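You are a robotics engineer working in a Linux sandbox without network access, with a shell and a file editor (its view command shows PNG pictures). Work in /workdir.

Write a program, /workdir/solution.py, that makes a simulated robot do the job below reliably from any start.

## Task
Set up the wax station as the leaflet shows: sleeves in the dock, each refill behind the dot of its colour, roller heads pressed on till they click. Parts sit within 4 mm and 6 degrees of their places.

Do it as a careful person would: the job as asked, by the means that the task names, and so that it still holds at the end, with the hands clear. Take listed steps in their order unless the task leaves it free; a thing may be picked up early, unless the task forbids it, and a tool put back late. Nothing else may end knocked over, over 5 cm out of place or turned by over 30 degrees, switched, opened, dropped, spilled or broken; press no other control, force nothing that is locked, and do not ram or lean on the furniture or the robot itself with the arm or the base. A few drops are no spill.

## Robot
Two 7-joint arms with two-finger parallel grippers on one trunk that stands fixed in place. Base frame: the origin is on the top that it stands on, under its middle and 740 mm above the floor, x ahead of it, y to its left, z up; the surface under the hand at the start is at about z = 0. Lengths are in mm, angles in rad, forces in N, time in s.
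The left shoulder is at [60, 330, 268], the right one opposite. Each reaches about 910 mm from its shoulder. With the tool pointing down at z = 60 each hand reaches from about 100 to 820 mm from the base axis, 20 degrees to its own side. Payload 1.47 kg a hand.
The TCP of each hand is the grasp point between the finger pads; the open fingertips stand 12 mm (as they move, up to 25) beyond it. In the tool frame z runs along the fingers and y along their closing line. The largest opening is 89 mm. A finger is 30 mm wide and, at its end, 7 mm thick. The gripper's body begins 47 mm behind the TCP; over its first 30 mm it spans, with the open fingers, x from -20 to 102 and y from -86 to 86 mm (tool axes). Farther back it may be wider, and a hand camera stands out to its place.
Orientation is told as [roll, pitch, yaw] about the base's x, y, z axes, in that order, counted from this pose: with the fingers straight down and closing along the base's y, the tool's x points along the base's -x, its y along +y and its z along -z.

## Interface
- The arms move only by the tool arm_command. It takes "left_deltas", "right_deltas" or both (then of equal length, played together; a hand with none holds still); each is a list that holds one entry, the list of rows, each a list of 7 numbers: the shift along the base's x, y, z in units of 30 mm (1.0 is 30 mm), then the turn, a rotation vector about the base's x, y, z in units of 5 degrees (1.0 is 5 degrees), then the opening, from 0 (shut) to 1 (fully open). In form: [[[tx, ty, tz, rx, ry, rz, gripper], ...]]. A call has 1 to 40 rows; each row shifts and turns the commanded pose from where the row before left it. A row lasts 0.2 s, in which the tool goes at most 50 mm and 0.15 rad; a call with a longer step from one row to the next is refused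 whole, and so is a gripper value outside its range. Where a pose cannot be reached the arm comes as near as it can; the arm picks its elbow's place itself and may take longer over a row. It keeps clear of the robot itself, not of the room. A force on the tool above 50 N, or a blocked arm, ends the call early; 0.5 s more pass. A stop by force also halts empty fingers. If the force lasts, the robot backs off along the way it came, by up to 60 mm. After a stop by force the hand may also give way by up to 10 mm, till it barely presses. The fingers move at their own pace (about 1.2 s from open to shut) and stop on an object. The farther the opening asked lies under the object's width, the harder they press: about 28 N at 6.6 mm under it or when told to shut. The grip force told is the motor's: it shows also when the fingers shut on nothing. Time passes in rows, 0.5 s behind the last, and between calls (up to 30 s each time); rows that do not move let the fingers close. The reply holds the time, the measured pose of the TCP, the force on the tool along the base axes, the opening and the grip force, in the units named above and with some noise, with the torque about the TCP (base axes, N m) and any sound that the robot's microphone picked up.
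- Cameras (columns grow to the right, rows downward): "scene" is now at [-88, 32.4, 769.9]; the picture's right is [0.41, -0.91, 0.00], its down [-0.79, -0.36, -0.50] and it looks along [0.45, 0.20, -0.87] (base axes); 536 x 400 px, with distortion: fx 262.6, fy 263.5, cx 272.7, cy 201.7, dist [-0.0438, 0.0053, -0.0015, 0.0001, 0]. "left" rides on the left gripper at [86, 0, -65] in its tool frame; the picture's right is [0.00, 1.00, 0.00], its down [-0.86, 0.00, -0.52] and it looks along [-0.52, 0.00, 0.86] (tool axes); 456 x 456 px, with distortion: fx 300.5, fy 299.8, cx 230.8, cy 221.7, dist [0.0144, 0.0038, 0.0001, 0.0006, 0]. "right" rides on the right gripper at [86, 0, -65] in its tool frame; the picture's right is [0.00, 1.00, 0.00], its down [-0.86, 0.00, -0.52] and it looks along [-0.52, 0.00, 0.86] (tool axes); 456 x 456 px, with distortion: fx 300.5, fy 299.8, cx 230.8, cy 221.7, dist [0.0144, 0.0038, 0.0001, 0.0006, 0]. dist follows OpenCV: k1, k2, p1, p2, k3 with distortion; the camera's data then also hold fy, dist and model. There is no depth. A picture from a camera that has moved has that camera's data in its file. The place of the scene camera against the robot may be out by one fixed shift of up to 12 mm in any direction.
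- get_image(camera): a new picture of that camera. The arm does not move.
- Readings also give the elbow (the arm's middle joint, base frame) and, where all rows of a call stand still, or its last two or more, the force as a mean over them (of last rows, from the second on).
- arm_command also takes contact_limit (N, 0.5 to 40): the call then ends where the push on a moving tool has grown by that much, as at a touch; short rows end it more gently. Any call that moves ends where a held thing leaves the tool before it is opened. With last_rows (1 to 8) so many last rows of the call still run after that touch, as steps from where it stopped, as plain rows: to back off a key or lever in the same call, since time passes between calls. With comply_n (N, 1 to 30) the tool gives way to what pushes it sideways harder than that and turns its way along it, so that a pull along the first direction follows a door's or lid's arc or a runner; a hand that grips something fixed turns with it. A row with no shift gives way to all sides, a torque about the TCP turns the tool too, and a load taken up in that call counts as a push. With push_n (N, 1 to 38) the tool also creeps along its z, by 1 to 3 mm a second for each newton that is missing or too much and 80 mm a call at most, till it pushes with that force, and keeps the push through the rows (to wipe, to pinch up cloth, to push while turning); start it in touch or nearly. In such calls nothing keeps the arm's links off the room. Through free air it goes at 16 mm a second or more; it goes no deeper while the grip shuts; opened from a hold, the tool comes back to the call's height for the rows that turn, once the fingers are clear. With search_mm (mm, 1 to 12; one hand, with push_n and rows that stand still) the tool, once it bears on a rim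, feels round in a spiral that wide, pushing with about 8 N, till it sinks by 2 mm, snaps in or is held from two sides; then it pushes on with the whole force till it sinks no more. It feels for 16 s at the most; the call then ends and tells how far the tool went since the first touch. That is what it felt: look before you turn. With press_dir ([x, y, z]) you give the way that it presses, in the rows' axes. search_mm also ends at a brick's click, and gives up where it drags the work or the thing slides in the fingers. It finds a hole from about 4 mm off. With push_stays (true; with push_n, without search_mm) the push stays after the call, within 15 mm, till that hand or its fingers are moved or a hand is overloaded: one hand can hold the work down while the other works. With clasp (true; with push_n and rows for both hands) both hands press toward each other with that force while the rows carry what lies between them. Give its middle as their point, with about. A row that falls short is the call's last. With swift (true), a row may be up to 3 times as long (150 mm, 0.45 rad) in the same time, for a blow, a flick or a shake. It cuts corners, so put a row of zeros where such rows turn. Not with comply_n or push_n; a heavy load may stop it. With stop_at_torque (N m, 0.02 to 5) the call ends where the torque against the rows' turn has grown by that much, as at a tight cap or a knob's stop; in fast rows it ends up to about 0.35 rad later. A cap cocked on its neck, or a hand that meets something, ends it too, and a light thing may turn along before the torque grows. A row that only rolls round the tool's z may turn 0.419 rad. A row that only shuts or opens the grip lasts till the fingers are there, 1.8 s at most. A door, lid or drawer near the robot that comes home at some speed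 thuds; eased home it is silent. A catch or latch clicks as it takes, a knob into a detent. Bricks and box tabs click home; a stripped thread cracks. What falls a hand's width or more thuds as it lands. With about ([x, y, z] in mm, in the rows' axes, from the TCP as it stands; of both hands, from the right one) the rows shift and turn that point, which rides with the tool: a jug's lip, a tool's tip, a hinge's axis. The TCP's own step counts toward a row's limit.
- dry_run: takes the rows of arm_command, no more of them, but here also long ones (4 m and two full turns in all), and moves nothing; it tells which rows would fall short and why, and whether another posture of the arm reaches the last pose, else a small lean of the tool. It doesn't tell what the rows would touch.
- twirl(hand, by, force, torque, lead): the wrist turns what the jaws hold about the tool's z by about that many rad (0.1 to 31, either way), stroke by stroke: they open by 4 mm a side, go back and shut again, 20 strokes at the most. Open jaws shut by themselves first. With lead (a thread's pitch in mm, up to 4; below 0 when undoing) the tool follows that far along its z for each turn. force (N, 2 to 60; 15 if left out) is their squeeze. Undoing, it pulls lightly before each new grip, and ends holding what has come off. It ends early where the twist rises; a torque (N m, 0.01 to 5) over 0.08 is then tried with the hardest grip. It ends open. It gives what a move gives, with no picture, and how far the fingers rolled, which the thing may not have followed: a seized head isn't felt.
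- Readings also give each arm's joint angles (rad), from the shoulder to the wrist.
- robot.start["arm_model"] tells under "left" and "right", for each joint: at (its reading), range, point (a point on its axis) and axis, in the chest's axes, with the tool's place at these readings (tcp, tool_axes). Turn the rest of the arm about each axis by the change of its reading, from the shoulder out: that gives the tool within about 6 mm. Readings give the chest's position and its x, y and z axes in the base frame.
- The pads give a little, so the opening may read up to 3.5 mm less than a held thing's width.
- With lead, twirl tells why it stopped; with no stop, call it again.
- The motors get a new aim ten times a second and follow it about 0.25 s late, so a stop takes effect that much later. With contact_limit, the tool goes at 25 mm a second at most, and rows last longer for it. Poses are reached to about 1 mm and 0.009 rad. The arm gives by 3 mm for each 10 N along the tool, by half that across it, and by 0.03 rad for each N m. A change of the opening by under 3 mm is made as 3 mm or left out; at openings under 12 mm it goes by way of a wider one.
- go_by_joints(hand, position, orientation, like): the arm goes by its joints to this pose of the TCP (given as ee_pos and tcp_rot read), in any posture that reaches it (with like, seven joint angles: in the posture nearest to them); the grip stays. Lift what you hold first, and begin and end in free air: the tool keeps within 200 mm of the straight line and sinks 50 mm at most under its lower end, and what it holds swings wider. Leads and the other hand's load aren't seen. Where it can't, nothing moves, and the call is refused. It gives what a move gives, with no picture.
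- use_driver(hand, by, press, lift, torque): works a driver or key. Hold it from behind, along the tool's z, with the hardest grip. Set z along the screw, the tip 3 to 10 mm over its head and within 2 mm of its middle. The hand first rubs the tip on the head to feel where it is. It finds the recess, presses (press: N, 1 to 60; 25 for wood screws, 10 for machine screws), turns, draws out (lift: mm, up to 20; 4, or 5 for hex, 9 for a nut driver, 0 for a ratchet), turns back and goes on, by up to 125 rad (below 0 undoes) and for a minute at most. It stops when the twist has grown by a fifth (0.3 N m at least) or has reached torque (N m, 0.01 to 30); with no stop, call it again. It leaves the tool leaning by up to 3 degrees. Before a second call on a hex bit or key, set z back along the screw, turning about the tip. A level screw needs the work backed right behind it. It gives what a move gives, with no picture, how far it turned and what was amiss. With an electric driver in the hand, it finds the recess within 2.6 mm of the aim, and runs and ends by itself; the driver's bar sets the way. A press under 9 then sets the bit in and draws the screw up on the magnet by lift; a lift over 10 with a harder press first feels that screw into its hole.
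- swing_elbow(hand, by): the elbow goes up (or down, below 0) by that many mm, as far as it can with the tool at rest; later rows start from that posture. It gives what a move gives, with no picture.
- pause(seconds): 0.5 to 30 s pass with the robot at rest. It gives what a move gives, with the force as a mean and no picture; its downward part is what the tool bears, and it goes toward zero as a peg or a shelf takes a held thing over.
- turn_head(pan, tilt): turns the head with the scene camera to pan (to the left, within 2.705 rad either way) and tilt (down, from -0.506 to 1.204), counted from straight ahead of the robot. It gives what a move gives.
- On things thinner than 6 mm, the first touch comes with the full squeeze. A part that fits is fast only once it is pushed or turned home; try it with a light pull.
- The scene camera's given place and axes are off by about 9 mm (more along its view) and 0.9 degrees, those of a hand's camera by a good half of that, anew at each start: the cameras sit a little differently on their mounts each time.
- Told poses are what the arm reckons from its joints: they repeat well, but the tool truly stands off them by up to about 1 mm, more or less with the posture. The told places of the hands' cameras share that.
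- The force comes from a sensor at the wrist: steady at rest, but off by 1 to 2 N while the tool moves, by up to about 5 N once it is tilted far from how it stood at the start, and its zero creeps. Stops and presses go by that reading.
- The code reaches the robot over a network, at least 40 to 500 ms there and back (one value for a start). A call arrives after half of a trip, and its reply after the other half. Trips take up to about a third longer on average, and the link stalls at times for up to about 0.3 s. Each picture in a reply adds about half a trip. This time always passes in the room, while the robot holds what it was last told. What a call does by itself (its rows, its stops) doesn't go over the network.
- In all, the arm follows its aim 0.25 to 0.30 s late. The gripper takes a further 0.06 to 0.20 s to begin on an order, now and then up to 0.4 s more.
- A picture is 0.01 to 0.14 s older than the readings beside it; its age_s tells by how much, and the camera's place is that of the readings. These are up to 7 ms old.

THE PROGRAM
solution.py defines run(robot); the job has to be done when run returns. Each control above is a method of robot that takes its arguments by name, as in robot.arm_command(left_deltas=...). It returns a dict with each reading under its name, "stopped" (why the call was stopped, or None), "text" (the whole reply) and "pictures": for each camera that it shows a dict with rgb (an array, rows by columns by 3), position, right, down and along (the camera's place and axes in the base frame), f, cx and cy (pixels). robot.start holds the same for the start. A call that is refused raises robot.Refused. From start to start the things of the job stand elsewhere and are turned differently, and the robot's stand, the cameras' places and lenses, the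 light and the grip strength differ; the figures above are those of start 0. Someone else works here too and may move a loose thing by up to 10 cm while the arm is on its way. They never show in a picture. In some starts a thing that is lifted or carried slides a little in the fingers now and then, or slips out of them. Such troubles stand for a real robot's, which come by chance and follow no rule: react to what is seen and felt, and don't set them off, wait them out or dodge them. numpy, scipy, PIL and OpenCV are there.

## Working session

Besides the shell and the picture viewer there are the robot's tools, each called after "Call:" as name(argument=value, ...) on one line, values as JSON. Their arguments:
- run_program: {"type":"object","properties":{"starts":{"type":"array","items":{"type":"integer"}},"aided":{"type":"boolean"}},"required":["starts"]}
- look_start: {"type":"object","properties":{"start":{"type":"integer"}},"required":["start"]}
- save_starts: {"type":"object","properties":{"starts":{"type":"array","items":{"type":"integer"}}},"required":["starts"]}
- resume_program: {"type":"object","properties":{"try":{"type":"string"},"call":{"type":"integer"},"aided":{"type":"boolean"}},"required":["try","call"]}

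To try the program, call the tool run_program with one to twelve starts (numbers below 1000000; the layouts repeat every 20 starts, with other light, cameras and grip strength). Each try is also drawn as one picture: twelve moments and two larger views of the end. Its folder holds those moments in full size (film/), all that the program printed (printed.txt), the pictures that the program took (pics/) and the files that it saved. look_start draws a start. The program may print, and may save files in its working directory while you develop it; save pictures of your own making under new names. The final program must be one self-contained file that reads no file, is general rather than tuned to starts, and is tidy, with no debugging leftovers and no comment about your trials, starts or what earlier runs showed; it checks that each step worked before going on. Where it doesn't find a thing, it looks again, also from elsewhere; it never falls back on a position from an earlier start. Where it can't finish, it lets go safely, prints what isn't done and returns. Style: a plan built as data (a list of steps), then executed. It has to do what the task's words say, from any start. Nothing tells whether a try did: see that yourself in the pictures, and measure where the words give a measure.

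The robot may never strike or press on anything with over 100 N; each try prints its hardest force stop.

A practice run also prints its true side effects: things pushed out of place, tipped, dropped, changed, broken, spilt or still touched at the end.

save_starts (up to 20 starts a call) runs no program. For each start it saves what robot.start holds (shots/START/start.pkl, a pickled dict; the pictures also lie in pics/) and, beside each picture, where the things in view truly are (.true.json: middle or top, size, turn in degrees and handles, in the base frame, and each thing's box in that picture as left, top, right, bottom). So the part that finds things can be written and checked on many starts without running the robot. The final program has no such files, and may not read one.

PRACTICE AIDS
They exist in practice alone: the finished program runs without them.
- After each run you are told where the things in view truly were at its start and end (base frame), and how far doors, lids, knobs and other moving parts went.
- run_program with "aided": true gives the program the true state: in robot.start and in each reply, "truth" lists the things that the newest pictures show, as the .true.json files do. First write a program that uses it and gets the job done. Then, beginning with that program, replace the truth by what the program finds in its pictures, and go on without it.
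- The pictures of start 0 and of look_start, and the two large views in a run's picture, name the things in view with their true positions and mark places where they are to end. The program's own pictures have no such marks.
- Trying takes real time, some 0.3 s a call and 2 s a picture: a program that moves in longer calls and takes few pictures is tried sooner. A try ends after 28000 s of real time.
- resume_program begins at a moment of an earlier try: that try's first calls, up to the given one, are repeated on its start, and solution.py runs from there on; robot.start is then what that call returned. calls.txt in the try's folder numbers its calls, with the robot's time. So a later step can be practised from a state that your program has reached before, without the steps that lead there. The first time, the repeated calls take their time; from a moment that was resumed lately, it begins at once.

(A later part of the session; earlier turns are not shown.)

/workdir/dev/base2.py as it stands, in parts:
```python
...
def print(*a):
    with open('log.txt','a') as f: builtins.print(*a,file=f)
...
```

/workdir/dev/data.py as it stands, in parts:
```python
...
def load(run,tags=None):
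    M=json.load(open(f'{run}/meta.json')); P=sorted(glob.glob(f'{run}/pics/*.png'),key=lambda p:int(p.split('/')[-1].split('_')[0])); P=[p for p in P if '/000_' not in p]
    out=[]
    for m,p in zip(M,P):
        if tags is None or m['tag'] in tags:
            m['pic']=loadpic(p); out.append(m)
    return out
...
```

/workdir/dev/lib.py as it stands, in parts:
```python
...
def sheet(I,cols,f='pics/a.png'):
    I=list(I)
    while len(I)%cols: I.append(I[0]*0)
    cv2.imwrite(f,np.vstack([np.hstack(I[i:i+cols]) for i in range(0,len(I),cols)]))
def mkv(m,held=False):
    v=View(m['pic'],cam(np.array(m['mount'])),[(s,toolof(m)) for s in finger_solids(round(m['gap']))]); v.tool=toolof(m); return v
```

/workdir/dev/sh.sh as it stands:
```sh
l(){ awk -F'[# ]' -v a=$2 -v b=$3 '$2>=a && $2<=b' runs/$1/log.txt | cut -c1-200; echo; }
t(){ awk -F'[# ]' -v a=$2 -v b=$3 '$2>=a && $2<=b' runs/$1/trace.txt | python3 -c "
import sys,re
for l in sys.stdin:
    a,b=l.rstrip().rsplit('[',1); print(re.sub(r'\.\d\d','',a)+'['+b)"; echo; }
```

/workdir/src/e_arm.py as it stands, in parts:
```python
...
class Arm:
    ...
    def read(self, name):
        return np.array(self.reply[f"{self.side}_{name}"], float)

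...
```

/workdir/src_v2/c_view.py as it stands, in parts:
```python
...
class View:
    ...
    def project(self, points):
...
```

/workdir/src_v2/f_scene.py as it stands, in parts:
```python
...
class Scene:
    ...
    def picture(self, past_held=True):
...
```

Call:
run_program(starts=[146,147,148,150,151,152], aided=true)

```text
start 146: the program ran to its end; ended at 1318 s after 629 calls; force stops 0; side effects: none; picture: runs/045_start146/film.png
truly, at the start (base frame, mm): wax heater dock middle [399.0, 136.0, 23.0], turned -94.0 degrees; heater sleeve middle [320.0, 508.0, 56.0], turned -90.0 degrees; honey wax refill middle [360.0, -140.0, 66.0], turned -90.0 degrees; heater sleeve middle [301.0, 410.0, 56.0], turned 75.0 degrees; aloe wax refill middle [360.0, -212.0, 66.0], turned -90.0 degrees; heater sleeve middle [320.0, 332.0, 56.0], turned -90.0 degrees; berry wax refill middle [360.0, -68.0, 66.0], turned -90.0 degrees; roller head middle [280.0, -60.0, 21.0], turned -90.0 degrees; roller head middle [269.0, -130.0, 21.0], turned 2.0 degrees; roller head middle [280.0, -220.0, 21.0], turned -90.0 degrees; wax station leaflet middle [567.0, 108.0, 133.0], turned -90.0 degrees; wax refill board middle [320.0, -140.0, 15.0], turned -90.0 degrees
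truly, at the end (base frame, mm): wax heater dock middle [399.0, 136.0, 23.0], turned -94.0 degrees; heater sleeve middle [408.0, 136.0, 68.0], turned 86.0 degrees; honey wax refill middle [412.0, 215.0, 88.0], turned -94.0 degrees; heater sleeve middle [402.0, 58.0, 68.0], turned 86.0 degrees; aloe wax refill middle [408.0, 137.0, 88.0], turned -94.0 degrees; heater sleeve middle [413.0, 214.0, 68.0], turned -94.0 degrees; berry wax refill middle [402.0, 59.0, 88.0], turned -94.0 degrees; roller head middle [412.0, 215.0, 153.0], turned -94.0 degrees; roller head middle [402.0, 59.0, 153.0], turned 86.0 degrees; roller head middle [408.0, 137.0, 153.0], turned -93.0 degrees; heater sleeve board middle [320.0, 420.0, 3.0], turned -90.0 degrees
Setback with the head in bay 2: it slipped out of the fingers.

start 147: the program ran to its end; ended at 1813 s after 967 calls; force stops 0; side effects: none; picture: runs/045_start147/film.png
truly, at the start (base frame, mm): wax heater dock middle [346.0, 184.0, 23.0], turned -85.0 degrees; heater sleeve middle [305.0, 549.0, 56.0], turned 5.0 degrees; honey wax refill middle [360.0, -90.0, 66.0], turned -90.0 degrees; heater sleeve middle [320.0, 470.0, 56.0], turned -90.0 degrees; aloe wax refill middle [360.0, -162.0, 66.0], turned -90.0 degrees; heater sleeve middle [321.0, 362.0, 56.0], turned 105.0 degrees; berry wax refill middle [360.0, -18.0, 66.0], turned -90.0 degrees; roller head middle [280.0, -10.0, 21.0], turned -90.0 degrees; roller head middle [291.0, -86.0, 21.0], turned 85.0 degrees; roller head middle [280.0, -170.0, 21.0], turned -90.0 degrees; wax station leaflet middle [530.0, 174.0, 133.0], turned -92.0 degrees; wax refill board middle [320.0, -90.0, 15.0], turned -90.0 degrees; heater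 sleeve board middle [320.0, 470.0, 3.0], turned -90.0 degrees
truly, at the end (base frame, mm): wax heater dock middle [346.0, 184.0, 23.0], turned -85.0 degrees; heater sleeve middle [347.0, 262.0, 68.0], turned -85.0 degrees; honey wax refill middle [347.0, 261.0, 88.0], turned -85.0 degrees; heater sleeve middle [362.0, 106.0, 68.0], turned -85.0 degrees; aloe wax refill middle [354.0, 185.0, 88.0], turned -85.0 degrees; heater sleeve middle [354.0, 185.0, 68.0], turned 95.0 degrees; berry wax refill middle [363.0, 106.0, 88.0], turned -85.0 degrees; roller head middle [354.0, 185.0, 153.0], turned -84.0 degrees; roller head middle [347.0, 261.0, 153.0], turned 95.0 degrees; roller head middle [363.0, 106.0, 153.0], turned -85.0 degrees; heater sleeve board middle [320.0, 470.0, 3.0], turned -90.0 degrees
Setback with the sleeve in bay 3: the sleeve is no longer where it was.
Setback with the refill in bay 2: the arm does not reach there.
Setback with the refill in bay 2: the arm does not reach there.
Setback with the refill in bay 2: the arm does not reach there.

start 148: the program ran to its end; ended at 1311 s after 598 calls; force stops 0; side effects: none; picture: runs/045_start148/film.png
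truly, at the start (base frame, mm): wax heater dock middle [338.0, 187.0, 23.0], turned -89.0 degrees; heater sleeve middle [305.0, 568.0, 56.0], turned -89.0 degrees; honey wax refill middle [360.0, -90.0, 66.0], turned -90.0 degrees; heater sleeve middle [321.0, 489.0, 56.0], turned -95.0 degrees; aloe wax refill middle [360.0, -162.0, 66.0], turned -90.0 degrees; heater sleeve middle [306.0, 380.0, 56.0], turned -129.0 degrees; berry wax refill middle [360.0, -18.0, 66.0], turned -90.0 degrees; roller head middle [280.0, -10.0, 21.0], turned -90.0 degrees; roller head middle [280.0, -90.0, 21.0], turned -90.0 degrees; roller head middle [280.0, -170.0, 21.0], turned -90.0 degrees; wax station leaflet middle [551.0, 250.0, 133.0], turned -94.0 degrees; wax refill board middle [320.0, -90.0, 15.0], turned -90.0 degrees
truly, at the end (base frame, mm): wax heater dock middle [338.0, 187.0, 23.0], turned -89.0 degrees; heater sleeve middle [348.0, 110.0, 68.0], turned -88.0 degrees; honey wax refill middle [343.0, 265.0, 88.0], turned -89.0 degrees; heater sleeve middle [344.0, 265.0, 68.0], turned -89.0 degrees; aloe wax refill middle [345.0, 188.0, 88.0], turned -88.0 degrees; heater sleeve middle [346.0, 187.0, 68.0], turned 92.0 degrees; berry wax refill middle [348.0, 110.0, 88.0], turned 92.0 degrees; roller head middle [343.0, 265.0, 153.0], turned -89.0 degrees; roller head middle [348.0, 110.0, 153.0], turned -88.0 degrees; roller head middle [345.0, 188.0, 153.0], turned -89.0 degrees; heater sleeve board middle [306.0, 480.0, 3.0], turned -89.0 degrees

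start 150: the program ran to its end; ended at 1792 s after 904 calls; force stops 0; side effects: none; picture: runs/045_start150/film.png
truly, at the start (base frame, mm): wax heater dock middle [381.0, 188.0, 23.0], turned -86.0 degrees; heater sleeve middle [313.0, 569.0, 56.0], turned -94.0 degrees; honey wax refill middle [360.0, -90.0, 66.0], turned -90.0 degrees; heater sleeve middle [327.0, 491.0, 56.0], turned -166.0 degrees; aloe wax refill middle [360.0, -162.0, 66.0], turned -90.0 degrees; heater sleeve middle [296.0, 406.0, 56.0], turned -130.0 degrees; berry wax refill middle [360.0, -18.0, 66.0], turned -90.0 degrees; roller head middle [280.0, -10.0, 21.0], turned -90.0 degrees; roller head middle [280.0, -90.0, 21.0], turned -90.0 degrees; roller head middle [295.0, -189.0, 21.0], turned -179.0 degrees; wax station leaflet middle [561.0, 188.0, 133.0], turned -91.0 degrees; wax refill board middle [320.0, -90.0, 15.0], turned -90.0 degrees; heater sleeve board middle [307.0, 482.0, 3.0], turned -94.0 degrees
truly, at the end (base frame, mm): wax heater dock middle [381.0, 188.0, 23.0], turned -86.0 degrees; heater sleeve middle [396.0, 110.0, 68.0], turned 95.0 degrees; honey wax refill middle [383.0, 267.0, 88.0], turned -86.0 degrees; heater sleeve middle [383.0, 266.0, 68.0], turned 94.0 degrees; aloe wax refill middle [390.0, 190.0, 88.0], turned -86.0 degrees; heater sleeve middle [390.0, 189.0, 68.0], turned 94.0 degrees; berry wax refill middle [94.0, -83.0, 12.0], turned -111.0 degrees; roller head middle [383.0, 267.0, 153.0], turned -85.0 degrees; roller head middle [390.0, 190.0, 153.0], turned -86.0 degrees; roller head middle [295.0, -189.0, 21.0], turned -179.0 degrees; heater sleeve board middle [307.0, 482.0, 3.0], turned -94.0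 degrees
Setback with the refill in bay 3: the left arm does not get out of the way.
Setback with the refill in bay 3: the left arm does not get out of the way.
Setback with the refill in bay 3: the left arm does not get out of the way.
Setback with the refill in bay 3: the left arm does not get out of the way.
Setback with the refill in bay 3: the left arm does not get out of the way.
Setback with the refill in bay 3: the left arm does not get out of the way.
Setback with the refill in bay 3: the left arm does not get out of the way.
Setback with the refill in bay 3: the left arm does not get out of the way.
Not done: refill in bay 3, because the left arm does not get out of the way.
Not done: head in bay 3, because there is no refill in bay 3.

start 151: the program ran to its end; ended at 2553 s after 1506 calls; force stops 0; side effects: none; picture: runs/045_start151/film.png
truly, at the start (base frame, mm): wax heater dock middle [371.0, 192.0, 23.0], turned -109.0 degrees; heater sleeve middle [320.0, 558.0, 56.0], turned -90.0 degrees; honey wax refill middle [374.0, -93.0, 66.0], turned -85.0 degrees; heater sleeve middle [320.0, 470.0, 56.0], turned -90.0 degrees; aloe wax refill middle [381.0, -165.0, 66.0], turned -85.0 degrees; heater sleeve middle [300.0, 373.0, 56.0], turned -157.0 degrees; berry wax refill middle [368.0, -22.0, 66.0], turned -85.0 degrees; roller head middle [287.0, -21.0, 21.0], turned -85.0 degrees; roller head middle [295.0, -101.0, 21.0], turned -85.0 degrees; roller head middle [302.0, -180.0, 21.0], turned -85.0 degrees; wax station leaflet middle [580.0, 188.0, 133.0], turned -92.0 degrees; wax refill board middle [335.0, -97.0, 15.0], turned -85.0 degrees; heater sleeve board middle [320.0, 470.0, 3.0], turned -90.0 degrees
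truly, at the end (base frame, mm): wax heater dock middle [371.0, 192.0, 23.0], turned -109.0 degrees; heater sleeve middle [379.0, 190.0, 68.0], turned 71.0 degrees; honey wax refill middle [79.0, 227.0, 12.0], turned 94.0 degrees; heater sleeve middle [353.0, 116.0, 68.0], turned -109.0 degrees; aloe wax refill middle [380.0, 190.0, 88.0], turned -109.0 degrees; heater sleeve middle [404.0, 263.0, 68.0], turned 71.0 degrees; berry wax refill middle [353.0, 117.0, 88.0], turned -109.0 degrees; roller head middle [380.0, 190.0, 153.0], turned -109.0 degrees; roller head middle [353.0, 117.0, 153.0], turned -109.0 degrees; roller head middle [302.0, -180.0, 21.0], turned -85.0 degrees; heater sleeve board middle [320.0, 470.0, 3.0], turned -90.0 degrees
Setback with the refill in bay 1: neither hand can get at the refill.
Setback with the refill in bay 1: neither hand can get at the refill.
Setback with the refill in bay 1: neither hand can get at the refill.
Setback with the refill in bay 1: neither hand can get at the refill.
Setback with the refill in bay 1: neither hand can get at the refill.
Setback with the refill in bay 1: neither hand can get at the refill.
Setback with the refill in bay 1: neither hand can get at the refill.
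Setback with the refill in bay 1: neither hand can get at the refill.
Not done: refill in bay 1, because neither hand can get at the refill.
Not done: head in bay 1, because there is no refill in bay 1.

start 152: the program ran to its end; ended at 1201 s after 536 calls; force stops 0; side effects: none; picture: runs/045_start152/film.png
truly, at the start (base frame, mm): wax heater dock middle [358.0, 201.0, 23.0], turned -87.0 degrees; heater sleeve middle [320.0, 558.0, 56.0], turned -90.0 degrees; honey wax refill middle [360.0, -90.0, 66.0], turned -90.0 degrees; heater sleeve middle [331.0, 475.0, 56.0], turned 175.0 degrees; aloe wax refill middle [360.0, -162.0, 66.0], turned -90.0 degrees; heater sleeve middle [327.0, 397.0, 56.0], turned 42.0 degrees; berry wax refill middle [360.0, -18.0, 66.0], turned -90.0 degrees; roller head middle [280.0, -10.0, 21.0], turned -90.0 degrees; roller head middle [280.0, -90.0, 21.0], turned -90.0 degrees; roller head middle [280.0, -170.0, 21.0], turned -90.0 degrees; wax station leaflet middle [566.0, 239.0, 133.0], turned -91.0 degrees; wax refill board middle [320.0, -90.0, 15.0], turned -90.0 degrees; heater sleeve board middle [320.0, 470.0, 3.0], turned -90.0 degrees
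truly, at the end (base frame, mm): wax heater dock middle [358.0, 201.0, 23.0], turned -87.0 degrees; heater sleeve middle [370.0, 124.0, 68.0], turned 93.0 degrees; honey wax refill middle [363.0, 279.0, 88.0], turned 92.0 degrees; heater sleeve middle [363.0, 279.0, 68.0], turned 93.0 degrees; aloe wax refill middle [366.0, 201.0, 88.0], turned -88.0 degrees; heater sleeve middle [366.0, 201.0, 68.0], turned -88.0 degrees; berry wax refill middle [370.0, 124.0, 88.0], turned -87.0 degrees; roller head middle [363.0, 279.0, 153.0], turned -88.0 degrees; roller head middle [370.0, 124.0, 153.0], turned -88.0 degrees; roller head middle [366.0, 201.0, 153.0], turned -88.0 degrees; heater sleeve board middle [320.0, 470.0, 3.0], turned -90.0 degrees
Setback with the refill in bay 1: it slipped out of the fingers.
Setback with the head in bay 2: it slipped out of the fingers.
```

```bash
cd /workdir && python3 dev/sum.py 045 | grep -E "^045|^    "
```

```text
045_start146
    #174 LAY done sleeve <77 -3 19 y90 t90>
    #225 LAY SETBACK it slipped out of the fingers
    #260 STANDUP left sleeve <77 -2 19 y89 t90> 62 False [-0 40 -0]
    #287 SETDOWN <190 -0 0 y170 t0> [79 -50 0] [140 144 486]
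    #357 STANDUP left refill <252 90 10 y-172 t90> 72 True [120 0 0]
    #368 SETDOWN <159 -49 10 y147 t90> [80 -0 0] [113 276 556]
    #381 STANDUP left refill <174 -55 10 y169 t90> 49 False [79 0 -0]
    #393 SETDOWN <161 -51 18 y150 t90> [59 0 0] [88 280 560]
    #406 STANDUP left refill <162 -52 10 y150 t90> 49 False [-119 -35 -0]
    #432 SETDOWN <190 -50 -1 y-29 t0> [60 55 0] [93 285 559]
    #544 SETBACK head in bay 2 it slipped out of the fingers
045_start147
    #183 LAY done sleeve <69 -18 31 y-11 t90>
    #290 LAY SETBACK the arm does not reach there
    #328 STANDUP left sleeve <146 -83 31 y139 t90> 56 True [120 0 0]
    #340 SETDOWN <151 18 35 y38 t89> [20 -0 0] [60 309 564]
    #353 STANDUP left sleeve <239 62 31 y-159 t90> 38 False [20 0 0]
    #364 SETDOWN <181 48 31 y-143 t90> [99 0 0] [90 269 558]
    #377 STANDUP left sleeve <198 -49 31 y99 t90> 38 False [99 0 0]
    #388 SETDOWN <151 17 31 y-27 t90> [40 -0 -0] [64 321 566]
    #401 STANDUP left sleeve <228 82 32 y-139 t90> 38 False [40 0 0]
    #412 SETDOWN <198 48 31 y-10 t90> [79 0 -0] [85 268 558]
    #425 STANDUP left sleeve <198 48 32 y-100 t90> 38 False [79 -35 0]
    #432 SETBACK sleeve in bay 3 the sleeve is no longer where it was
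    #472 STANDUP left sleeve <188 -25 33 y-100 t90> 38 False [79 0 0]
    #486 SETDOWN <181 -50 36 y100 t90> [100 -0 0] [209 236 508]
    #500 STANDUP left sleeve <180 -51 31 y100 t90> 38 False [100 -35 0]
    #527 ! ['heard: thud'] [199 -33 106] 38
    #529 SETDOWN <190 -50 28 y-120 t0> [59 55 -0] [92 306 563]
    #601 STANDUP left refill <131 100 11 y149 t90> 49 False [59 0 -0]
    #604 SETBACK refill in bay 2 the arm does not reach there
    #633 STANDUP left refill <130 99 11 y149 t90> 49 False [59 0 -0]
    #636 SETBACK refill in bay 2 the arm does not reach there
    #665 STANDUP left refill <130 99 11 y149 t90> 49 False [59 0 -0]
    #668 SETBACK refill in bay 2 the arm does not reach there
    #697 STANDUP left refill <131 100 11 y149 t90> 49 False [59 0 -0]
    #712 SETDOWN <130 -101 11 y149 t90> [59 0 0] [62 235 550]
    #734 STANDUP left refill <132 -99 12 y150 t90> 49 False [60 0 -0]
    #754 SETDOWN <114 -87 12 y129 t90> [39 0 0] [54 231 549]
    #770 STANDUP left refill <114 -87 11 y129 t90> 49 False [39 35 0]
    #799 SETDOWN <191 -0 1 y-170 t0> [100 -55 -0] [152 126 464]
045_start148
    #167 LAY done sleeve <152 232 19 y50 t90>
    #255 LAY done refill <58 -29 24 y-131 t90>
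    #282 STANDUP left sleeve <81 213 19 y46 t90> 62 False [136 -35 0]
    #306 SETDOWN <159 -100 -0 y-50 t0> [39 55 -0] [124 220 537]
    #405 STANDUP left refill <58 -29 24 y20 t90> 40 True [180 0 0]
    #416 SETDOWN <179 57 24 y-9 t90> [80 0 -0] [75 288 562]
    #429 STANDUP left refill <193 58 24 y-100 t90> 23 False [79 -35 0]
    #453 SETDOWN <189 0 0 y179 t0> [-0 55 0] [148 183 512]
045_start150
    #160 LAY SETBACK the sleeve is no longer where it was
    #266 LAY done refill <39 -63 11 y70 t90>
    #292 STANDUP left sleeve <112 46 19 y131 t90> 62 False [41 0 -0]
    #304 SETDOWN <153 17 20 y130 t90> [40 0 0] [64 297 564]
    #317 STANDUP left sleeve <152 17 19 y130 t90> 62 False [-139 -35 -0]
    #343 SETDOWN <190 -0 -0 y-70 t0> [20 54 0] [123 193 524]
    #466 SETBACK refill in bay 3 the left arm does not get out of the way
    #518 SETBACK refill in bay 3 the left arm does not get out of the way
    #559 SETBACK refill in bay 3 the left arm does not get out of the way
    #611 SETBACK refill in bay 3 the left arm does not get out of the way
    #663 SETBACK refill in bay 3 the left arm does not get out of the way
    #715 SETBACK refill in bay 3 the left arm does not get out of the way
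    #767 SETBACK refill in bay 3 the left arm does not get out of the way
    #808 SETBACK refill in bay 3 the left arm does not get out of the way
045_start151
    #167 LAY done sleeve <68 55 31 y80 t90>
    #215 LAY SETBACK it slipped out of the fingers
    #251 STANDUP left sleeve <68 56 31 y80 t90> 56 True [105 0 0]
    #263 SETDOWN <165 -43 34 y130 t90> [85 -0 0] [85 270 559]
    #276 STANDUP left sleeve <180 -49 31 y85 t90> 38 False [85 0 0]
    #287 SETDOWN <165 -44 30 y116 t90> [59 -0 0] [80 285 562]
    #300 STANDUP left sleeve <215 42 31 y-120 t90> 38 False [59 0 0]
    #311 SETDOWN <165 -7 31 y-105 t90> [119 0 0] [92 232 547]
    #325 STANDUP left sleeve <214 -94 31 y119 t90> 38 False [119 0 0]
    #337 SETDOWN <153 18 31 y-139 t90> [40 0 0] [97 336 562]
    #350 STANDUP left sleeve <152 18 31 y40 t90> 38 False [40 40 0]
    #377 SETDOWN <189 0 0 y100 t0> [99 -49 0] [172 146 473]
    #542 SETBACK refill in bay 1 neither hand can get at the refill
    #599 UNWIND [259 -130 359] [-1 0 2 2 -0 1 -0]
    #661 SETBACK refill in bay 1 neither hand can get at the refill
    #786 SETBACK refill in bay 1 neither hand can get at the refill
    #903 SETBACK refill in bay 1 neither hand can get at the refill
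    #1019 UNWIND [259 -131 359] [-1 0 2 2 -0 1 -0]
    #1022 SETBACK refill in bay 1 neither hand can get at the refill
    #1139 SETBACK refill in bay 1 neither hand can get at the refill
    #1256 SETBACK refill in bay 1 neither hand can get at the refill
    #1373 SETBACK refill in bay 1 neither hand can get at the refill
045_start152
    #95 LAY SETBACK it slipped out of the fingers
    #153 LAY SETBACK it slipped out of the fingers
    #234 STANDUP left refill <191 76 10 y-166 t90> 72 True [75 0 0]
    #241 SETBACK refill in bay 1 it slipped out of the fingers
    #268 STANDUP left refill <168 63 10 y175 t90> 49 False [85 0 -0]
    #281 SETDOWN <145 13 11 y129 t90> [39 -0 -0] [68 298 564]
    #294 STANDUP left refill <146 13 12 y129 t90> 49 False [39 35 -0]
    #320 SETDOWN <189 -0 3 y-170 t0> [99 -55 -0] [155 126 463]
    #453 SETBACK head in bay 2 it slipped out of the fingers
```

```bash
cd /workdir && . dev/sh.sh; l 045_start147 318 545 | grep -v "found refill\|found head\|large\|hover\| lean " | cut -c1-150
```

```text
#325   singly [0.83 0.83 0.77 0.80]
#325   near sleeve <69.6 -18.4 31.5 y-40.0 t90>(err -0.1 0.5 0.5 y0.0) 0.58
#325 found sleeve <146.5 -83.2 31.6 y139.8 t90>(err 0.3 0.0 0.6 y-0.2) 0.59
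#328   STANDUP left sleeve <146.5 -83.2 31.6 y139.8 t90>(err 0.3 0.0 0.6 y-0.2) 56 True [120.00 0.00 0.00]
#330   grasp sleeve <146.8 -83.2 31.0 y140.0 t90>(err 0.5 -0.1 -0.0 y-0.0) 56 72 8.22 [32.92 -11.88 7.50]
#334   gripped sleeve 38.00 -4.44 0.45
#340   SETDOWN <151.3 18.3 35.4 y38.7 t89> [20.23 -0.69 0.23] [60.00 309.90 564.90]
#350   singly [0.22 0.29 0.33 0.21]
#350   near sleeve <149.4 19.6 31.0 y34.8 t89>(err -2.3 5.1 0.6 y14.8) 0.16
#350 found sleeve <239.6 62.3 31.5 y-159.8 t90>(err 0.7 1.0 0.5 y0.2) 0.73
#353   STANDUP left sleeve <239.6 62.3 31.5 y-159.8 t90>(err 0.7 1.0 0.5 y0.2) 38 False [20.17 0.00 0.00]
#355   grasp sleeve <239.6 62.3 31.6 y-159.8 t90>(err 0.7 1.1 0.6 y0.2) 38 54 -5.25 [-66.00 -0.00 11.58]
#359   gripped sleeve 38.00 -0.10 0.77
#364   SETDOWN <181.0 48.6 31.6 y-143.6 t90> [99.81 0.11 0.23] [90.00 269.00 558.10]
#374   singly [0.90 0.94 0.89 0.80]
#374   near sleeve <180.9 49.3 31.3 y-143.5 t90>(err -0.4 1.0 0.4 y-63.5) 0.72
#374 found sleeve <198.2 -49.9 31.4 y99.9 t90>(err -0.3 0.4 0.4 y-0.1) 0.72
#377   STANDUP left sleeve <198.2 -49.9 31.4 y99.9 t90>(err -0.3 0.4 0.4 y-0.1) 38 False [99.89 0.00 0.00]
#379   grasp sleeve <198.3 -50.1 31.0 y99.9 t90>(err -0.3 0.2 0.0 y-0.1) 38 54 -5.36 [66.00 0.00 11.58]
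#383   gripped sleeve 38.00 0.30 0.55
#388   SETDOWN <151.7 17.3 31.3 y-27.9 t90> [40.28 -0.11 -0.29] [64.10 321.10 566.00]
#398   singly [0.70 0.92 0.90 0.68]
#398   near sleeve <151.4 17.2 32.0 y-27.9 t90>(err -0.5 0.5 1.1 y-67.9) 0.66
#398 found sleeve <228.2 82.4 32.1 y-139.6 t90>(err 0.1 1.0 1.1 y0.4) 0.74
#401   STANDUP left sleeve <228.2 82.4 32.1 y-139.6 t90>(err 0.1 1.0 1.1 y0.4) 38 False [40.35 0.00 0.00]
#403   grasp sleeve <228.1 82.4 31.6 y-139.7 t90>(err -0.1 1.0 0.6 y0.3) 38 54 -5.60 [-66.00 -0.00 11.58]
#407   gripped sleeve 38.00 -0.24 0.80
#412   SETDOWN <198.5 48.1 31.2 y-10.1 t90> [79.93 0.00 -0.23] [85.10 268.10 558.00]
#422   singly [0.79 0.93 0.81 0.88]
#422   near sleeve <198.6 48.3 32.2 y-10.2 t90>(err -0.3 1.1 1.2 y89.8) 0.63
#422 found sleeve <198.6 48.3 32.2 y-100.2 t90>(err -0.3 1.1 1.2 y-0.2) 0.63
#425   STANDUP left sleeve <198.6 48.3 32.2 y-100.2 t90>(err -0.3 1.1 1.2 y-0.2) 38 False [79.76 -35.00 0.00]
#432 SETBACK sleeve in bay 3 the sleeve is no longer where it was
#457 found sleeve <188.8 -24.9 32.2 y-100.5 t90>(err 0.7 0.9 1.2 y0.5) 0.57
#457 STEP sleeve in bay 3
#465   singly [0.79 0.94 0.84 0.84]
#465   near sleeve <188.4 -25.0 33.0 y-100.7 t90>(err 0.1 0.9 2.0 y0.3) 0.59
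#465 found sleeve <188.4 -25.0 33.0 y-100.7 t90>(err 0.1 0.9 2.0 y0.3) 0.59
#472   STANDUP left sleeve <188.4 -25.0 33.0 y-100.7 t90>(err 0.1 0.9 2.0 y0.3) 38 False [79.29 0.00 0.00]
#474   grasp sleeve <188.9 -24.8 31.7 y-100.2 t90>(err 1.0 0.9 0.7 y0.8) 38 54 -5.61 [-66.00 -0.00 11.58]
#478   gripped sleeve 38.00 -0.23 0.79
#486   SETDOWN <181.1 -50.5 36.9 y100.0 t90> [100.04 -0.23 0.00] [209.10 236.90 508.90]
#497   singly [0.63 0.76 0.60 0.58]
#497   near sleeve <180.9 -51.5 31.8 y100.1 t90>(err -0.3 1.3 0.6 y0.1) 0.62
#497 found sleeve <180.9 -51.5 31.8 y100.1 t90>(err -0.3 1.3 0.6 y0.1) 0.62
#500   STANDUP left sleeve <180.9 -51.5 31.8 y100.1 t90>(err -0.3 1.3 0.6 y0.1) 38 False [100.05 -35.23 0.00]
#510   grasp sleeve <180.9 -51.5 31.2 y100.2 t90>(err -0.3 1.3 -0.0 y0.2) 38 54 4.98 [-54.06 0.00 61.44]
#516   gripped sleeve 38.00 -0.46 0.66
#527     ! ['heard: thud'] [199.40 -33.90 106.70] 38.00
#529   SETDOWN <190.0 -50.9 28.2 y-120.1 t0> [59.59 55.18 -0.40] [92.00 306.80 563.10]
#541   singly [0.39 0.31]
#541   near sleeve <191.8 -49.2 18.5 y-120.1 t0>(err 1.7 1.1 18.5 y-0.1) 0.27
#541 found sleeve <189.9 -49.2 -0.3 y-119.9 t0>(err -0.1 0.8 -0.3 y0.1) 0.86
#544   grasp sleeve <190.0 -49.3 -1.0 y-120.1 t0>(err -0.0 0.7 -1.0 y-0.1) 38 54 0.00 [0.00 -0.00 89.58]
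```

```bash
cd /workdir && . dev/sh.sh; l 045_start150 425 468 | grep -v "found head\|large" | cut -c1-150; t 045_start150 425 472;  t 045_start147 595 606
```

```text
#430   CHECK refill <391.3 188.9 29.4 y-85.5 t0>(err 1.3 -0.1 -0.6 y0.5) [0.89 -0.48 -0.56] 0.70 1.00
#430 STEP refill in bay 3
#439   singly [0.53 0.49 0.58 0.36]
#439   near refill <35.1 -61.4 11.5 y69.5 t90>(err -4.6 1.4 -0.5 y0.5) 0.47
#439 found refill <39.3 -63.0 11.5 y69.6 t90>(err -0.3 -0.2 -0.5 y0.6) 0.59
#439   lean refill <39.4 -63.0 11.6 y69.6 t90>(err -0.2 -0.2 -0.5 y0.6) 0.67 0.01
#466 SETBACK refill in bay 3 the left arm does not get out of the way

#425 842.3 left 5 {} [390 190 196] [0 0 94] [-0 -0 -0] 39 [31 381 560] [0.75 -0.36 -0.33 2.48 -0.13 1.01 -0.98]
#426 843.4 left 2 {} [390 190 215] [0 0 94] [-0 -0 -0] 39 [25 385 559] [0.75 -0.38 -0.32 2.44 -0.13 1.07 -0.98]
#427 848.4 left 18 {} [434 193 224] [0 0 4] [-0 -0 -0] 88 [64 379 561] [1.00 -0.28 -0.61 2.29 -0.18 1.09 -2.56]
#429 850.1 left 4 {} [354 187 224] [0 -0 4] [-0 -0 0] 88 [15 435 542] [0.97 -0.55 -0.45 2.50 -0.25 1.15 -2.38]
#431 854.0 left 14 {} [61 -96 214] [0 -5 23] [-0 -0 0] 88 [49 307 565] [1.24 -0.10 0.36 2.18 -0.05 1.10 -1.11]
#433 858.5 left 18 {} [74 -48 214] [0 15 113] [-0 -0 0] 88 [-12 412 543] [1.07 -0.53 0.48 2.60 0.20 0.78 0.24]
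#435 863.0 left 18 {} [19 -94 215] [-0 -14 8] [-0 -0 0] 88 [43 298 564] [1.30 -0.07 0.48 2.15 -0.23 1.15 -1.12]
#437 865.7 left 22 {} [59 -109 216] [-0 -14 49] [-0 -0 -0] 88 [63 254 556] [1.23 0.08 0.43 1.96 -0.19 1.32 -0.55]
#438 866.5 left 17 {} [58 -109 217] [-0 -14 48] [-0 -0 -0] 88 [63 255 555] [1.23 0.08 0.43 1.96 -0.19 1.32 -0.55]
#465 878.5 left 24 {} [58 -109 217] [-0 -14 48] [-0 -0 -0] 88 [63 255 555] [1.23 0.08 0.43 1.96 -0.19 1.32 -0.55]
#466 879.3 left 27 {} [58 -109 217] [-0 -14 48] [-0 -0 0] 88 [63 255 555] [1.23 0.08 0.43 1.96 -0.19 1.32 -0.55]
#467 880.8 right 4 {} [258 -559 340] [0 0 -119] [1 0 0] 88 [-110 -362 510] [0.02 -0.76 -0.57 2.23 -0.39 1.58 -1.47]
#468 881.6 left 5 {} [58 -109 217] [-0 -14 48] [-0 -0 -0] 88 [63 255 555] [1.23 0.08 0.43 1.96 -0.19 1.32 -0.55]
#469 882.5 left 5 {} [58 -109 217] [-0 -14 48] [-0 -0 0] 88 [63 255 555] [1.23 0.08 0.43 1.96 -0.19 1.32 -0.55]
#470 883.4 left 10 {} [58 -109 217] [-0 -14 48] [-0 -0 0] 88 [63 255 555] [1.23 0.08 0.43 1.96 -0.19 1.32 -0.55]
#471 884.3 left 12 {} [58 -109 217] [-0 -14 48] [-0 -0 0] 88 [63 255 555] [1.23 0.08 0.43 1.96 -0.19 1.32 -0.55]

#602 1152.8 left 31 {} [169 166 74] [0 0 59] [-0 0 0] 64 [-69 455 505] [0.84 -0.82 0.23 3.16 0.24 0.80 -1.27]
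#604 1154.3 left 3 {} [169 165 68] [0 0 59] [-0 0 0] 64 [-87 434 505] [0.73 -0.81 0.41 3.16 0.42 0.80 -1.38]
#605 1155.4 left 1 {} [169 165 68] [0 0 59] [-0 0 0] 68 [-87 434 505] [0.73 -0.81 0.41 3.16 0.42 0.80 -1.38]
#606 1157.1 left 5 {} [169 165 118] [0 0 59] [-0 0 0] 68 [-120 459 467] [0.70 -1.00 0.35 3.08 0.34 1.07 -1.37]
```

```bash
cd /workdir && cat src/c_view.py; cat dev/data.py; sed -n 20,60p dev/lib.py
```

```text
# ---------------------------------------------------------------- seeing

def lookup(image, pixels):
    """The image's values at pixel places, 0 outside of it."""
    flat = pixels.reshape(-1, 2).astype(np.float32)
    rows = np.resize(flat, (len(flat) // 1000 + 1, 1000, 2))
    values = cv2.remap(image, rows, None, cv2.INTER_LINEAR).reshape(-1, *image.shape[2:])
    return values[:len(flat)].reshape(pixels.shape[:-1] + image.shape[2:])


class Camera:
    """What has been learnt about a hand camera."""

    def __init__(self):
        self.calibrated = False
        self.mount = np.eye(4)      # the correction to its told pose
        self.white = np.zeros(2)    # the tint that it gives to a white thing


class View:
    """A hand camera's picture. in_front: the fingers and what they hold, as solids with poses."""

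    def __init__(self, picture, camera, in_front):
        self.picture, self.camera, self.in_front = picture, camera, in_front
        self.told = frame(picture["position"])
        self.told[:3, :3] = np.transpose([picture[k] for k in ("right", "down", "along")])
        rgb = cv2.GaussianBlur(np.asarray(picture["rgb"], np.float32), (0, 0), 0.7)
        self.rgb = rgb / max(float(np.percentile(rgb, 90)), 1)
        tone = np.log(self.rgb + 0.2)
        self.tone = tone - 0.5 * tone.mean(2, keepdims=True)

    @property
    def eye(self):
        return (self.told @ self.camera.mount)[:3, 3]

    def project(self, points):
        p = self.picture
        q = apply(inverse(self.told @ self.camera.mount), points)
        depth = np.maximum(q[..., 2], 1)
        x, y = (q[..., 0] / depth).clip(-2, 2), (q[..., 1] / depth).clip(-2, 2)
        k1, k2, p1, p2, k3 = p.get("dist", np.zeros(5))
        r = x * x + y * y
        gain = 1 + r * (k1 + r * (k2 + r * k3))
        u = x * gain + 2 * p1 * x * y + p2 * (r + 2 * x * x)
        v = y * gain + 2 * p2 * x * y + p1 * (r + 2 * y * y)
        return np.stack([p["f"] * u + p["cx"], p.get("fy", p["f"]) * v + p["cy"]], -1)

    def sees(self, points, others=(), margin=2.0):
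        """Which points are in the picture and not behind the fingers or the other things."""
        pixels = self.project(points)
        seen = ((pixels > 4) & (pixels < np.array(self.rgb.shape[1::-1]) - 5)).all(-1)
        bodies = self.in_front + [(s, t.pose) for t in others for s in t.shape.solids]
        for solid, pose in bodies:
            back = inverse(pose)
            seen[seen] = ~solid.hides(apply(back, self.eye), apply(back, points[seen]), margin)
        return seen

    def tints(self, points, others=()):
        """Red over green and yellow over blue, at those of the points that are seen."""
        pixels = self.project(points)
        logs = np.log(lookup(self.rgb, pixels) + 0.03)[self.sees(points, others)]
        return logs @ [[1, 0.5], [-1, 0.5], [0, -1]]


def nearest(views, point):
    """The four pictures that show a point from nearest by."""
    showing = [view for view in views if view.sees(point[None])[0]]
    return sorted(showing, key=lambda view: norm(view.eye - point))[:4]


def edge_pieces(shape, pose, eye):
    """The shape's edges as seen from a point, cut into short pieces: their two ends."""
    eye = apply(inverse(pose), eye)
    groups = [(solid.outline(eye), solid) for solid in shape.solids]
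    for points, normal in shape.marks:
        if normal @ (eye - points[0]) > 0.2 * norm(eye - points[0]):
            groups.append((np.stack([points, np.roll(points, 1, 0)], 1), shape.solids[0]))
    spacing, pieces = 4 + shape.size[0] / 25, []
    for edges, owner in groups:
        length = norm(edges[:, 1] - edges[:, 0])
        count = np.where(length > 1.5, np.ceil(length / spacing), 0).astype(int)
        which = np.repeat(np.arange(len(edges)), count)
        place = np.arange(len(which)) - (np.cumsum(count) - count)[which]
        share = ((place[:, None] + [0, 1]) / count[which, None])[..., None]
        cut = edges[which, :1] * (1 - share) + edges[which, 1:] * share
        for solid in shape.solids:
            if solid is not owner:
                cut = cut[~solid.hides(eye, cut.mean(1), -0.1)]
        pieces.append(cut)
    return apply(pose, np.vstack(pieces))


def find_edges(view, shape, pose, others, reach):
    """For each piece of edge: how it shifts (px) with the pose, the offsets (px) and strengths
    of the best picture edges within reach (mm) of it, its weight, and the pixels to a mm."""
    pieces = edge_pieces(shape, pose, view.eye)
    pieces = pieces[view.sees(pieces.mean(1), others)]
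    middle, ends = pieces.mean(1), view.project(pieces)
    along = ends[:, 1] - ends[:, 0]
    across = along[:, ::-1] * [1, -1] / (norm(along)[:, None] + 1e-9)
    scale = view.picture["f"] / norm(middle - view.eye)
    span = np.clip(reach * scale, 3, 24)
    steps = np.arange(-1 - span.max(initial=3), 1.1 + span.max(initial=3), 0.5)
    on_edge = ends[:, :1] + along[:, None] * np.linspace(0.1, 0.9, 5)[:, None]
    pixels = on_edge[:, :, None] + across[:, None, None] * steps[:, None]
    profile = lookup(view.tone, pixels.clip(0, np.array(view.rgb.shape[1::-1]) - 1)).mean(1)
    slope = norm(profile[:, 2:] - profile[:, :-2])
    before, here, after = slope[:, :-2], slope[:, 1:-1], slope[:, 2:]
    offset = steps[2:-2] + 0.25 * (before - after) / np.minimum(before - 2 * here + after, -1e-9)
    peak = here * ((here > before) & (here >= after) & (np.abs(offset) < span[:, None]))
    best = np.argsort(-peak, 1)[:, :4]
    peak, offset = np.take_along_axis(peak, best, 1), np.take_along_axis(offset, best, 1)
    strength = peak ** 2 / (peak ** 2 + 0.015 ** 2) * np.sqrt(peak / (peak[:, :1] + 1e-9))
    shift = np.stack([np.sum((view.project(middle + d) - view.project(middle)) * across, 1)
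                      for d in np.eye(3) * 0.1], 1) / 0.1
    change = np.hstack([shift, np.cross(middle - apply(pose, UP * shape.size[2] / 2), shift)])
    return change, offset.clip(-99, 99), strength, np.minimum(norm(along) / 6, 1), scale


def nudged(pose, shape, step):
    """The pose shifted, and turned about the thing's middle, by a step of six numbers."""
    middle = apply(pose, UP * shape.size[2] / 2)
    move = frame(middle + step[:3])
    move[:3, :3] = Rotation.from_rotvec(step[3:]).as_matrix()
    return move @ frame(-middle) @ pose


def fit(views, shape, guess, play, others=(), reach=6.0, axes=np.eye(3)):
    """The pose near the guess that fits the pictures best, and the share of edges that agree.
    play: how far it may shift (mm) along and turn (degrees) about the axes."""
    if not views:
        return guess, 0.0
    basis = np.kron(np.diag([1, DEG]), axes) * play
    pose, total = guess, np.zeros(6)
    for wide in (reach, reach / 2, 1.5):
        found = [find_edges(view, shape, pose, others, wide) for view in views]
        change, offset, strength, weight, scale = map(np.concatenate, zip(*found))
        if weight.sum() < 5:
            return guess, 0.0
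        change, step = change @ basis, np.zeros(6)
        for share in np.geomspace(0.6, 0.15, 10):
            sigma = np.maximum(share * wide * scale, 0.7)
            miss = offset - (change @ step)[:, None]
            match = strength * np.exp(-0.5 * (miss / sigma[:, None]) ** 2)
            trust = match / (match.sum(1, keepdims=True) + 0.2) * (weight / sigma ** 2)[:, None]
            step = np.linalg.solve(change.T @ (change * trust.sum(1, keepdims=True)) + np.eye(6),
                                   change.T @ (trust * offset).sum(1) - total)
        total = total + step
        pose = nudged(guess, shape, basis @ total)
    return pose, float(match.max(1) @ weight / weight.sum())


def best_fit(fits):
    return max(fits, key=lambda found: found[1])
import json,glob,cv2,numpy as np
np.set_printoptions(suppress=True,precision=2,linewidth=200)
def loadpic(p):
    d=json.load(open(p[:-4]+'.json')); d={k:(np.array(v) if isinstance(v,list) else v) for k,v in d.items()}
    d['rgb']=cv2.imread(p)[...,::-1].copy(); d['file']=p; return d
def load(run,tags=None):
    M=json.load(open(f'{run}/meta.json')); P=sorted(glob.glob(f'{run}/pics/*.png'),key=lambda p:int(p.split('/')[-1].split('_')[0])); P=[p for p in P if '/000_' not in p]
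    out=[]
    for m,p in zip(M,P):
        if tags is None or m['tag'] in tags:
            m['pic']=loadpic(p); out.append(m)
    return out
RUNS=['runs/006_start0']+sorted(glob.glob('runs/007_*'),key=lambda s:int(s.split('start')[1]))
    if not len(e): return np.zeros((size,size,3),np.uint8)
    c=(e.reshape(-1,2).min(0)+e.reshape(-1,2).max(0))/2; h=np.ptp(e.reshape(-1,2),axis=0).max()/2+pad; s=size/2/h
    A=np.array([[-s,0,size/2+s*c[0]],[0,-s,size/2+s*c[1]]])
    im=cv2.warpAffine(np.ascontiguousarray(view.picture['rgb'][...,::-1]),A,(size,size),flags=cv2.INTER_CUBIC)
    im=np.clip(im*(250/np.percentile(im,99.5)),0,255).astype(np.uint8)
    for a,b in e@A[:,:2].T+A[:,2]:
        a,b=a*.75+b*.25,a*.25+b*.75
        cv2.line(im,tuple((a*16).astype(int)),tuple((b*16).astype(int)),(0,0,255),1,cv2.LINE_AA,4)
    cv2.putText(im,text,(3,14),0,.45,(0,255,255),1)
    return im
def sheet(I,cols,f='pics/a.png'):
    I=list(I)
    while len(I)%cols: I.append(I[0]*0)
    cv2.imwrite(f,np.vstack([np.hstack(I[i:i+cols]) for i in range(0,len(I),cols)]))
def mkv(m,held=False):
    v=View(m['pic'],cam(np.array(m['mount'])),[(s,toolof(m)) for s in finger_solids(round(m['gap']))]); v.tool=toolof(m); return v
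```

```bash
cd /workdir && cat > dev/t25.py <<'E'
exec(open('dev/lib.py').read())
import re
# collect close looks at lying sleeves
def cases(pat='runs/0*'):
    for run in sorted(glob.glob(pat)):
        if not glob.glob(run+'/pics/*.png') or not glob.glob(run+'/log.txt'): continue
        L=[l for l in open(run+'/log.txt') if re.search(r'near sleeve <.* t(8[5-9]|9[0-5])>',l)]
        if not L: continue
        M=load(run,('look_closely',))
        for l in L:
            n=int(l.split()[0][1:]); ms=[m for m in M if m['n']<=n][-4:]
            yield run,n,ms,l
if __name__=='__main__':
    I=[]
    for run,n,ms,l in cases():
        print(run,n,l.strip()[:100])
        if run.endswith('045_start147') and n in(374,398,422) or run.endswith('045_start151') and n<280:
            for m in ms:
                v=mkv(m); t=[t for t in m['truth'] if t['name']=='heater sleeve' and t['centre'][2]<40]
                if not t: I.append(np.zeros((350,350,3),np.uint8)); continue
                c=v.project(np.array(t[0]['centre'],float)); s=1.7; A=np.array([[-s,0,175+s*c[0]],[0,-s,175+s*c[1]]])
                I.append(cv2.warpAffine(np.ascontiguousarray(v.picture['rgb'][...,::-1]),A,(350,350),flags=cv2.INTER_CUBIC))
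    sheet(I,4); print(t)
E
python3 dev/t25.py
```

```text
runs/045_start146 154 #154   near sleeve <93.1 -33.3 18.9 y130.5 t90>(err 1.1 0.2 -0.2 y0.5) 0.74
runs/045_start146 257 #257   near sleeve <77.5 -2.6 19.7 y89.8 t90>(err 0.5 -0.8 0.7 y-0.2) 0.70
runs/045_start147 149 #149   near sleeve <197.8 98.2 32.7 y75.9 t90>(err -0.4 0.9 1.2 y-4.1) 0.64
runs/045_start147 325 #325   near sleeve <69.6 -18.4 31.5 y-40.0 t90>(err -0.1 0.5 0.5 y0.0) 0.58
runs/045_start147 350 #350   near sleeve <149.4 19.6 31.0 y34.8 t89>(err -2.3 5.1 0.6 y14.8) 0.16
runs/045_start147 374 #374   near sleeve <180.9 49.3 31.3 y-143.5 t90>(err -0.4 1.0 0.4 y-63.5) 0.72
runs/045_start147 398 #398   near sleeve <151.4 17.2 32.0 y-27.9 t90>(err -0.5 0.5 1.1 y-67.9) 0.66
runs/045_start147 422 #422   near sleeve <198.6 48.3 32.2 y-10.2 t90>(err -0.3 1.1 1.2 y89.8) 0.63
runs/045_start147 465 #465   near sleeve <188.4 -25.0 33.0 y-100.7 t90>(err 0.1 0.9 2.0 y0.3) 0.59
runs/045_start147 497 #497   near sleeve <180.9 -51.5 31.8 y100.1 t90>(err -0.3 1.3 0.6 y0.1) 0.62
runs/045_start148 148 #148   near sleeve <198.9 98.8 19.3 y-10.3 t90>(err -0.1 0.6 0.3 y-0.3) 0.74
runs/045_start148 279 #279   near sleeve <81.4 213.3 19.6 y46.3 t90>(err -0.5 -0.2 0.6 y0.3) 0.75
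runs/045_start150 150 #150   near sleeve <91.9 -32.1 19.9 y-49.7 t90>(err 0.0 -0.8 0.7 y0.3) 0.75
runs/045_start150 288 #288   near sleeve <112.4 46.6 19.6 y131.4 t90>(err -0.1 -0.3 0.6 y0.4) 0.75
runs/045_start150 314 #314   near sleeve <152.2 17.5 19.5 y130.3 t90>(err 0.3 -0.2 0.4 y0.3) 0.74
runs/045_start151 148 #148   near sleeve <121.8 -81.9 31.7 y-139.6 t90>(err -0.1 -0.5 0.5 y0.4) 0.78
runs/045_start151 247 #247   near sleeve <68.0 56.1 31.2 y80.2 t90>(err -0.5 -0.6 0.2 y0.2) 0.77
runs/045_start151 273 #273   near sleeve <165.3 -45.7 31.4 y134.1 t90>(err 3.0 -1.6 0.5 y48.1) 0.21
runs/045_start151 297 #297   near sleeve <164.7 -44.3 31.4 y115.7 t90>(err 0.1 -0.3 0.5 y56.7) 0.74
runs/045_start151 321 #321   near sleeve <165.1 -6.6 31.1 y-105.4 t90>(err -0.2 -0.1 0.2 y-45.4) 0.70
runs/045_start151 347 #347   near sleeve <152.8 18.4 31.6 y-139.9 t90>(err 0.0 -0.4 0.5 y0.1) 0.76
[{'name': 'heater sleeve', 'centre': [184.0, 1.0, 31.0], 'size': [62.0, 38.0, 100.0], 'yaw': 86.0, 'tilt': 90, 'foot_top_z': [0.0, 62.0]}]
```

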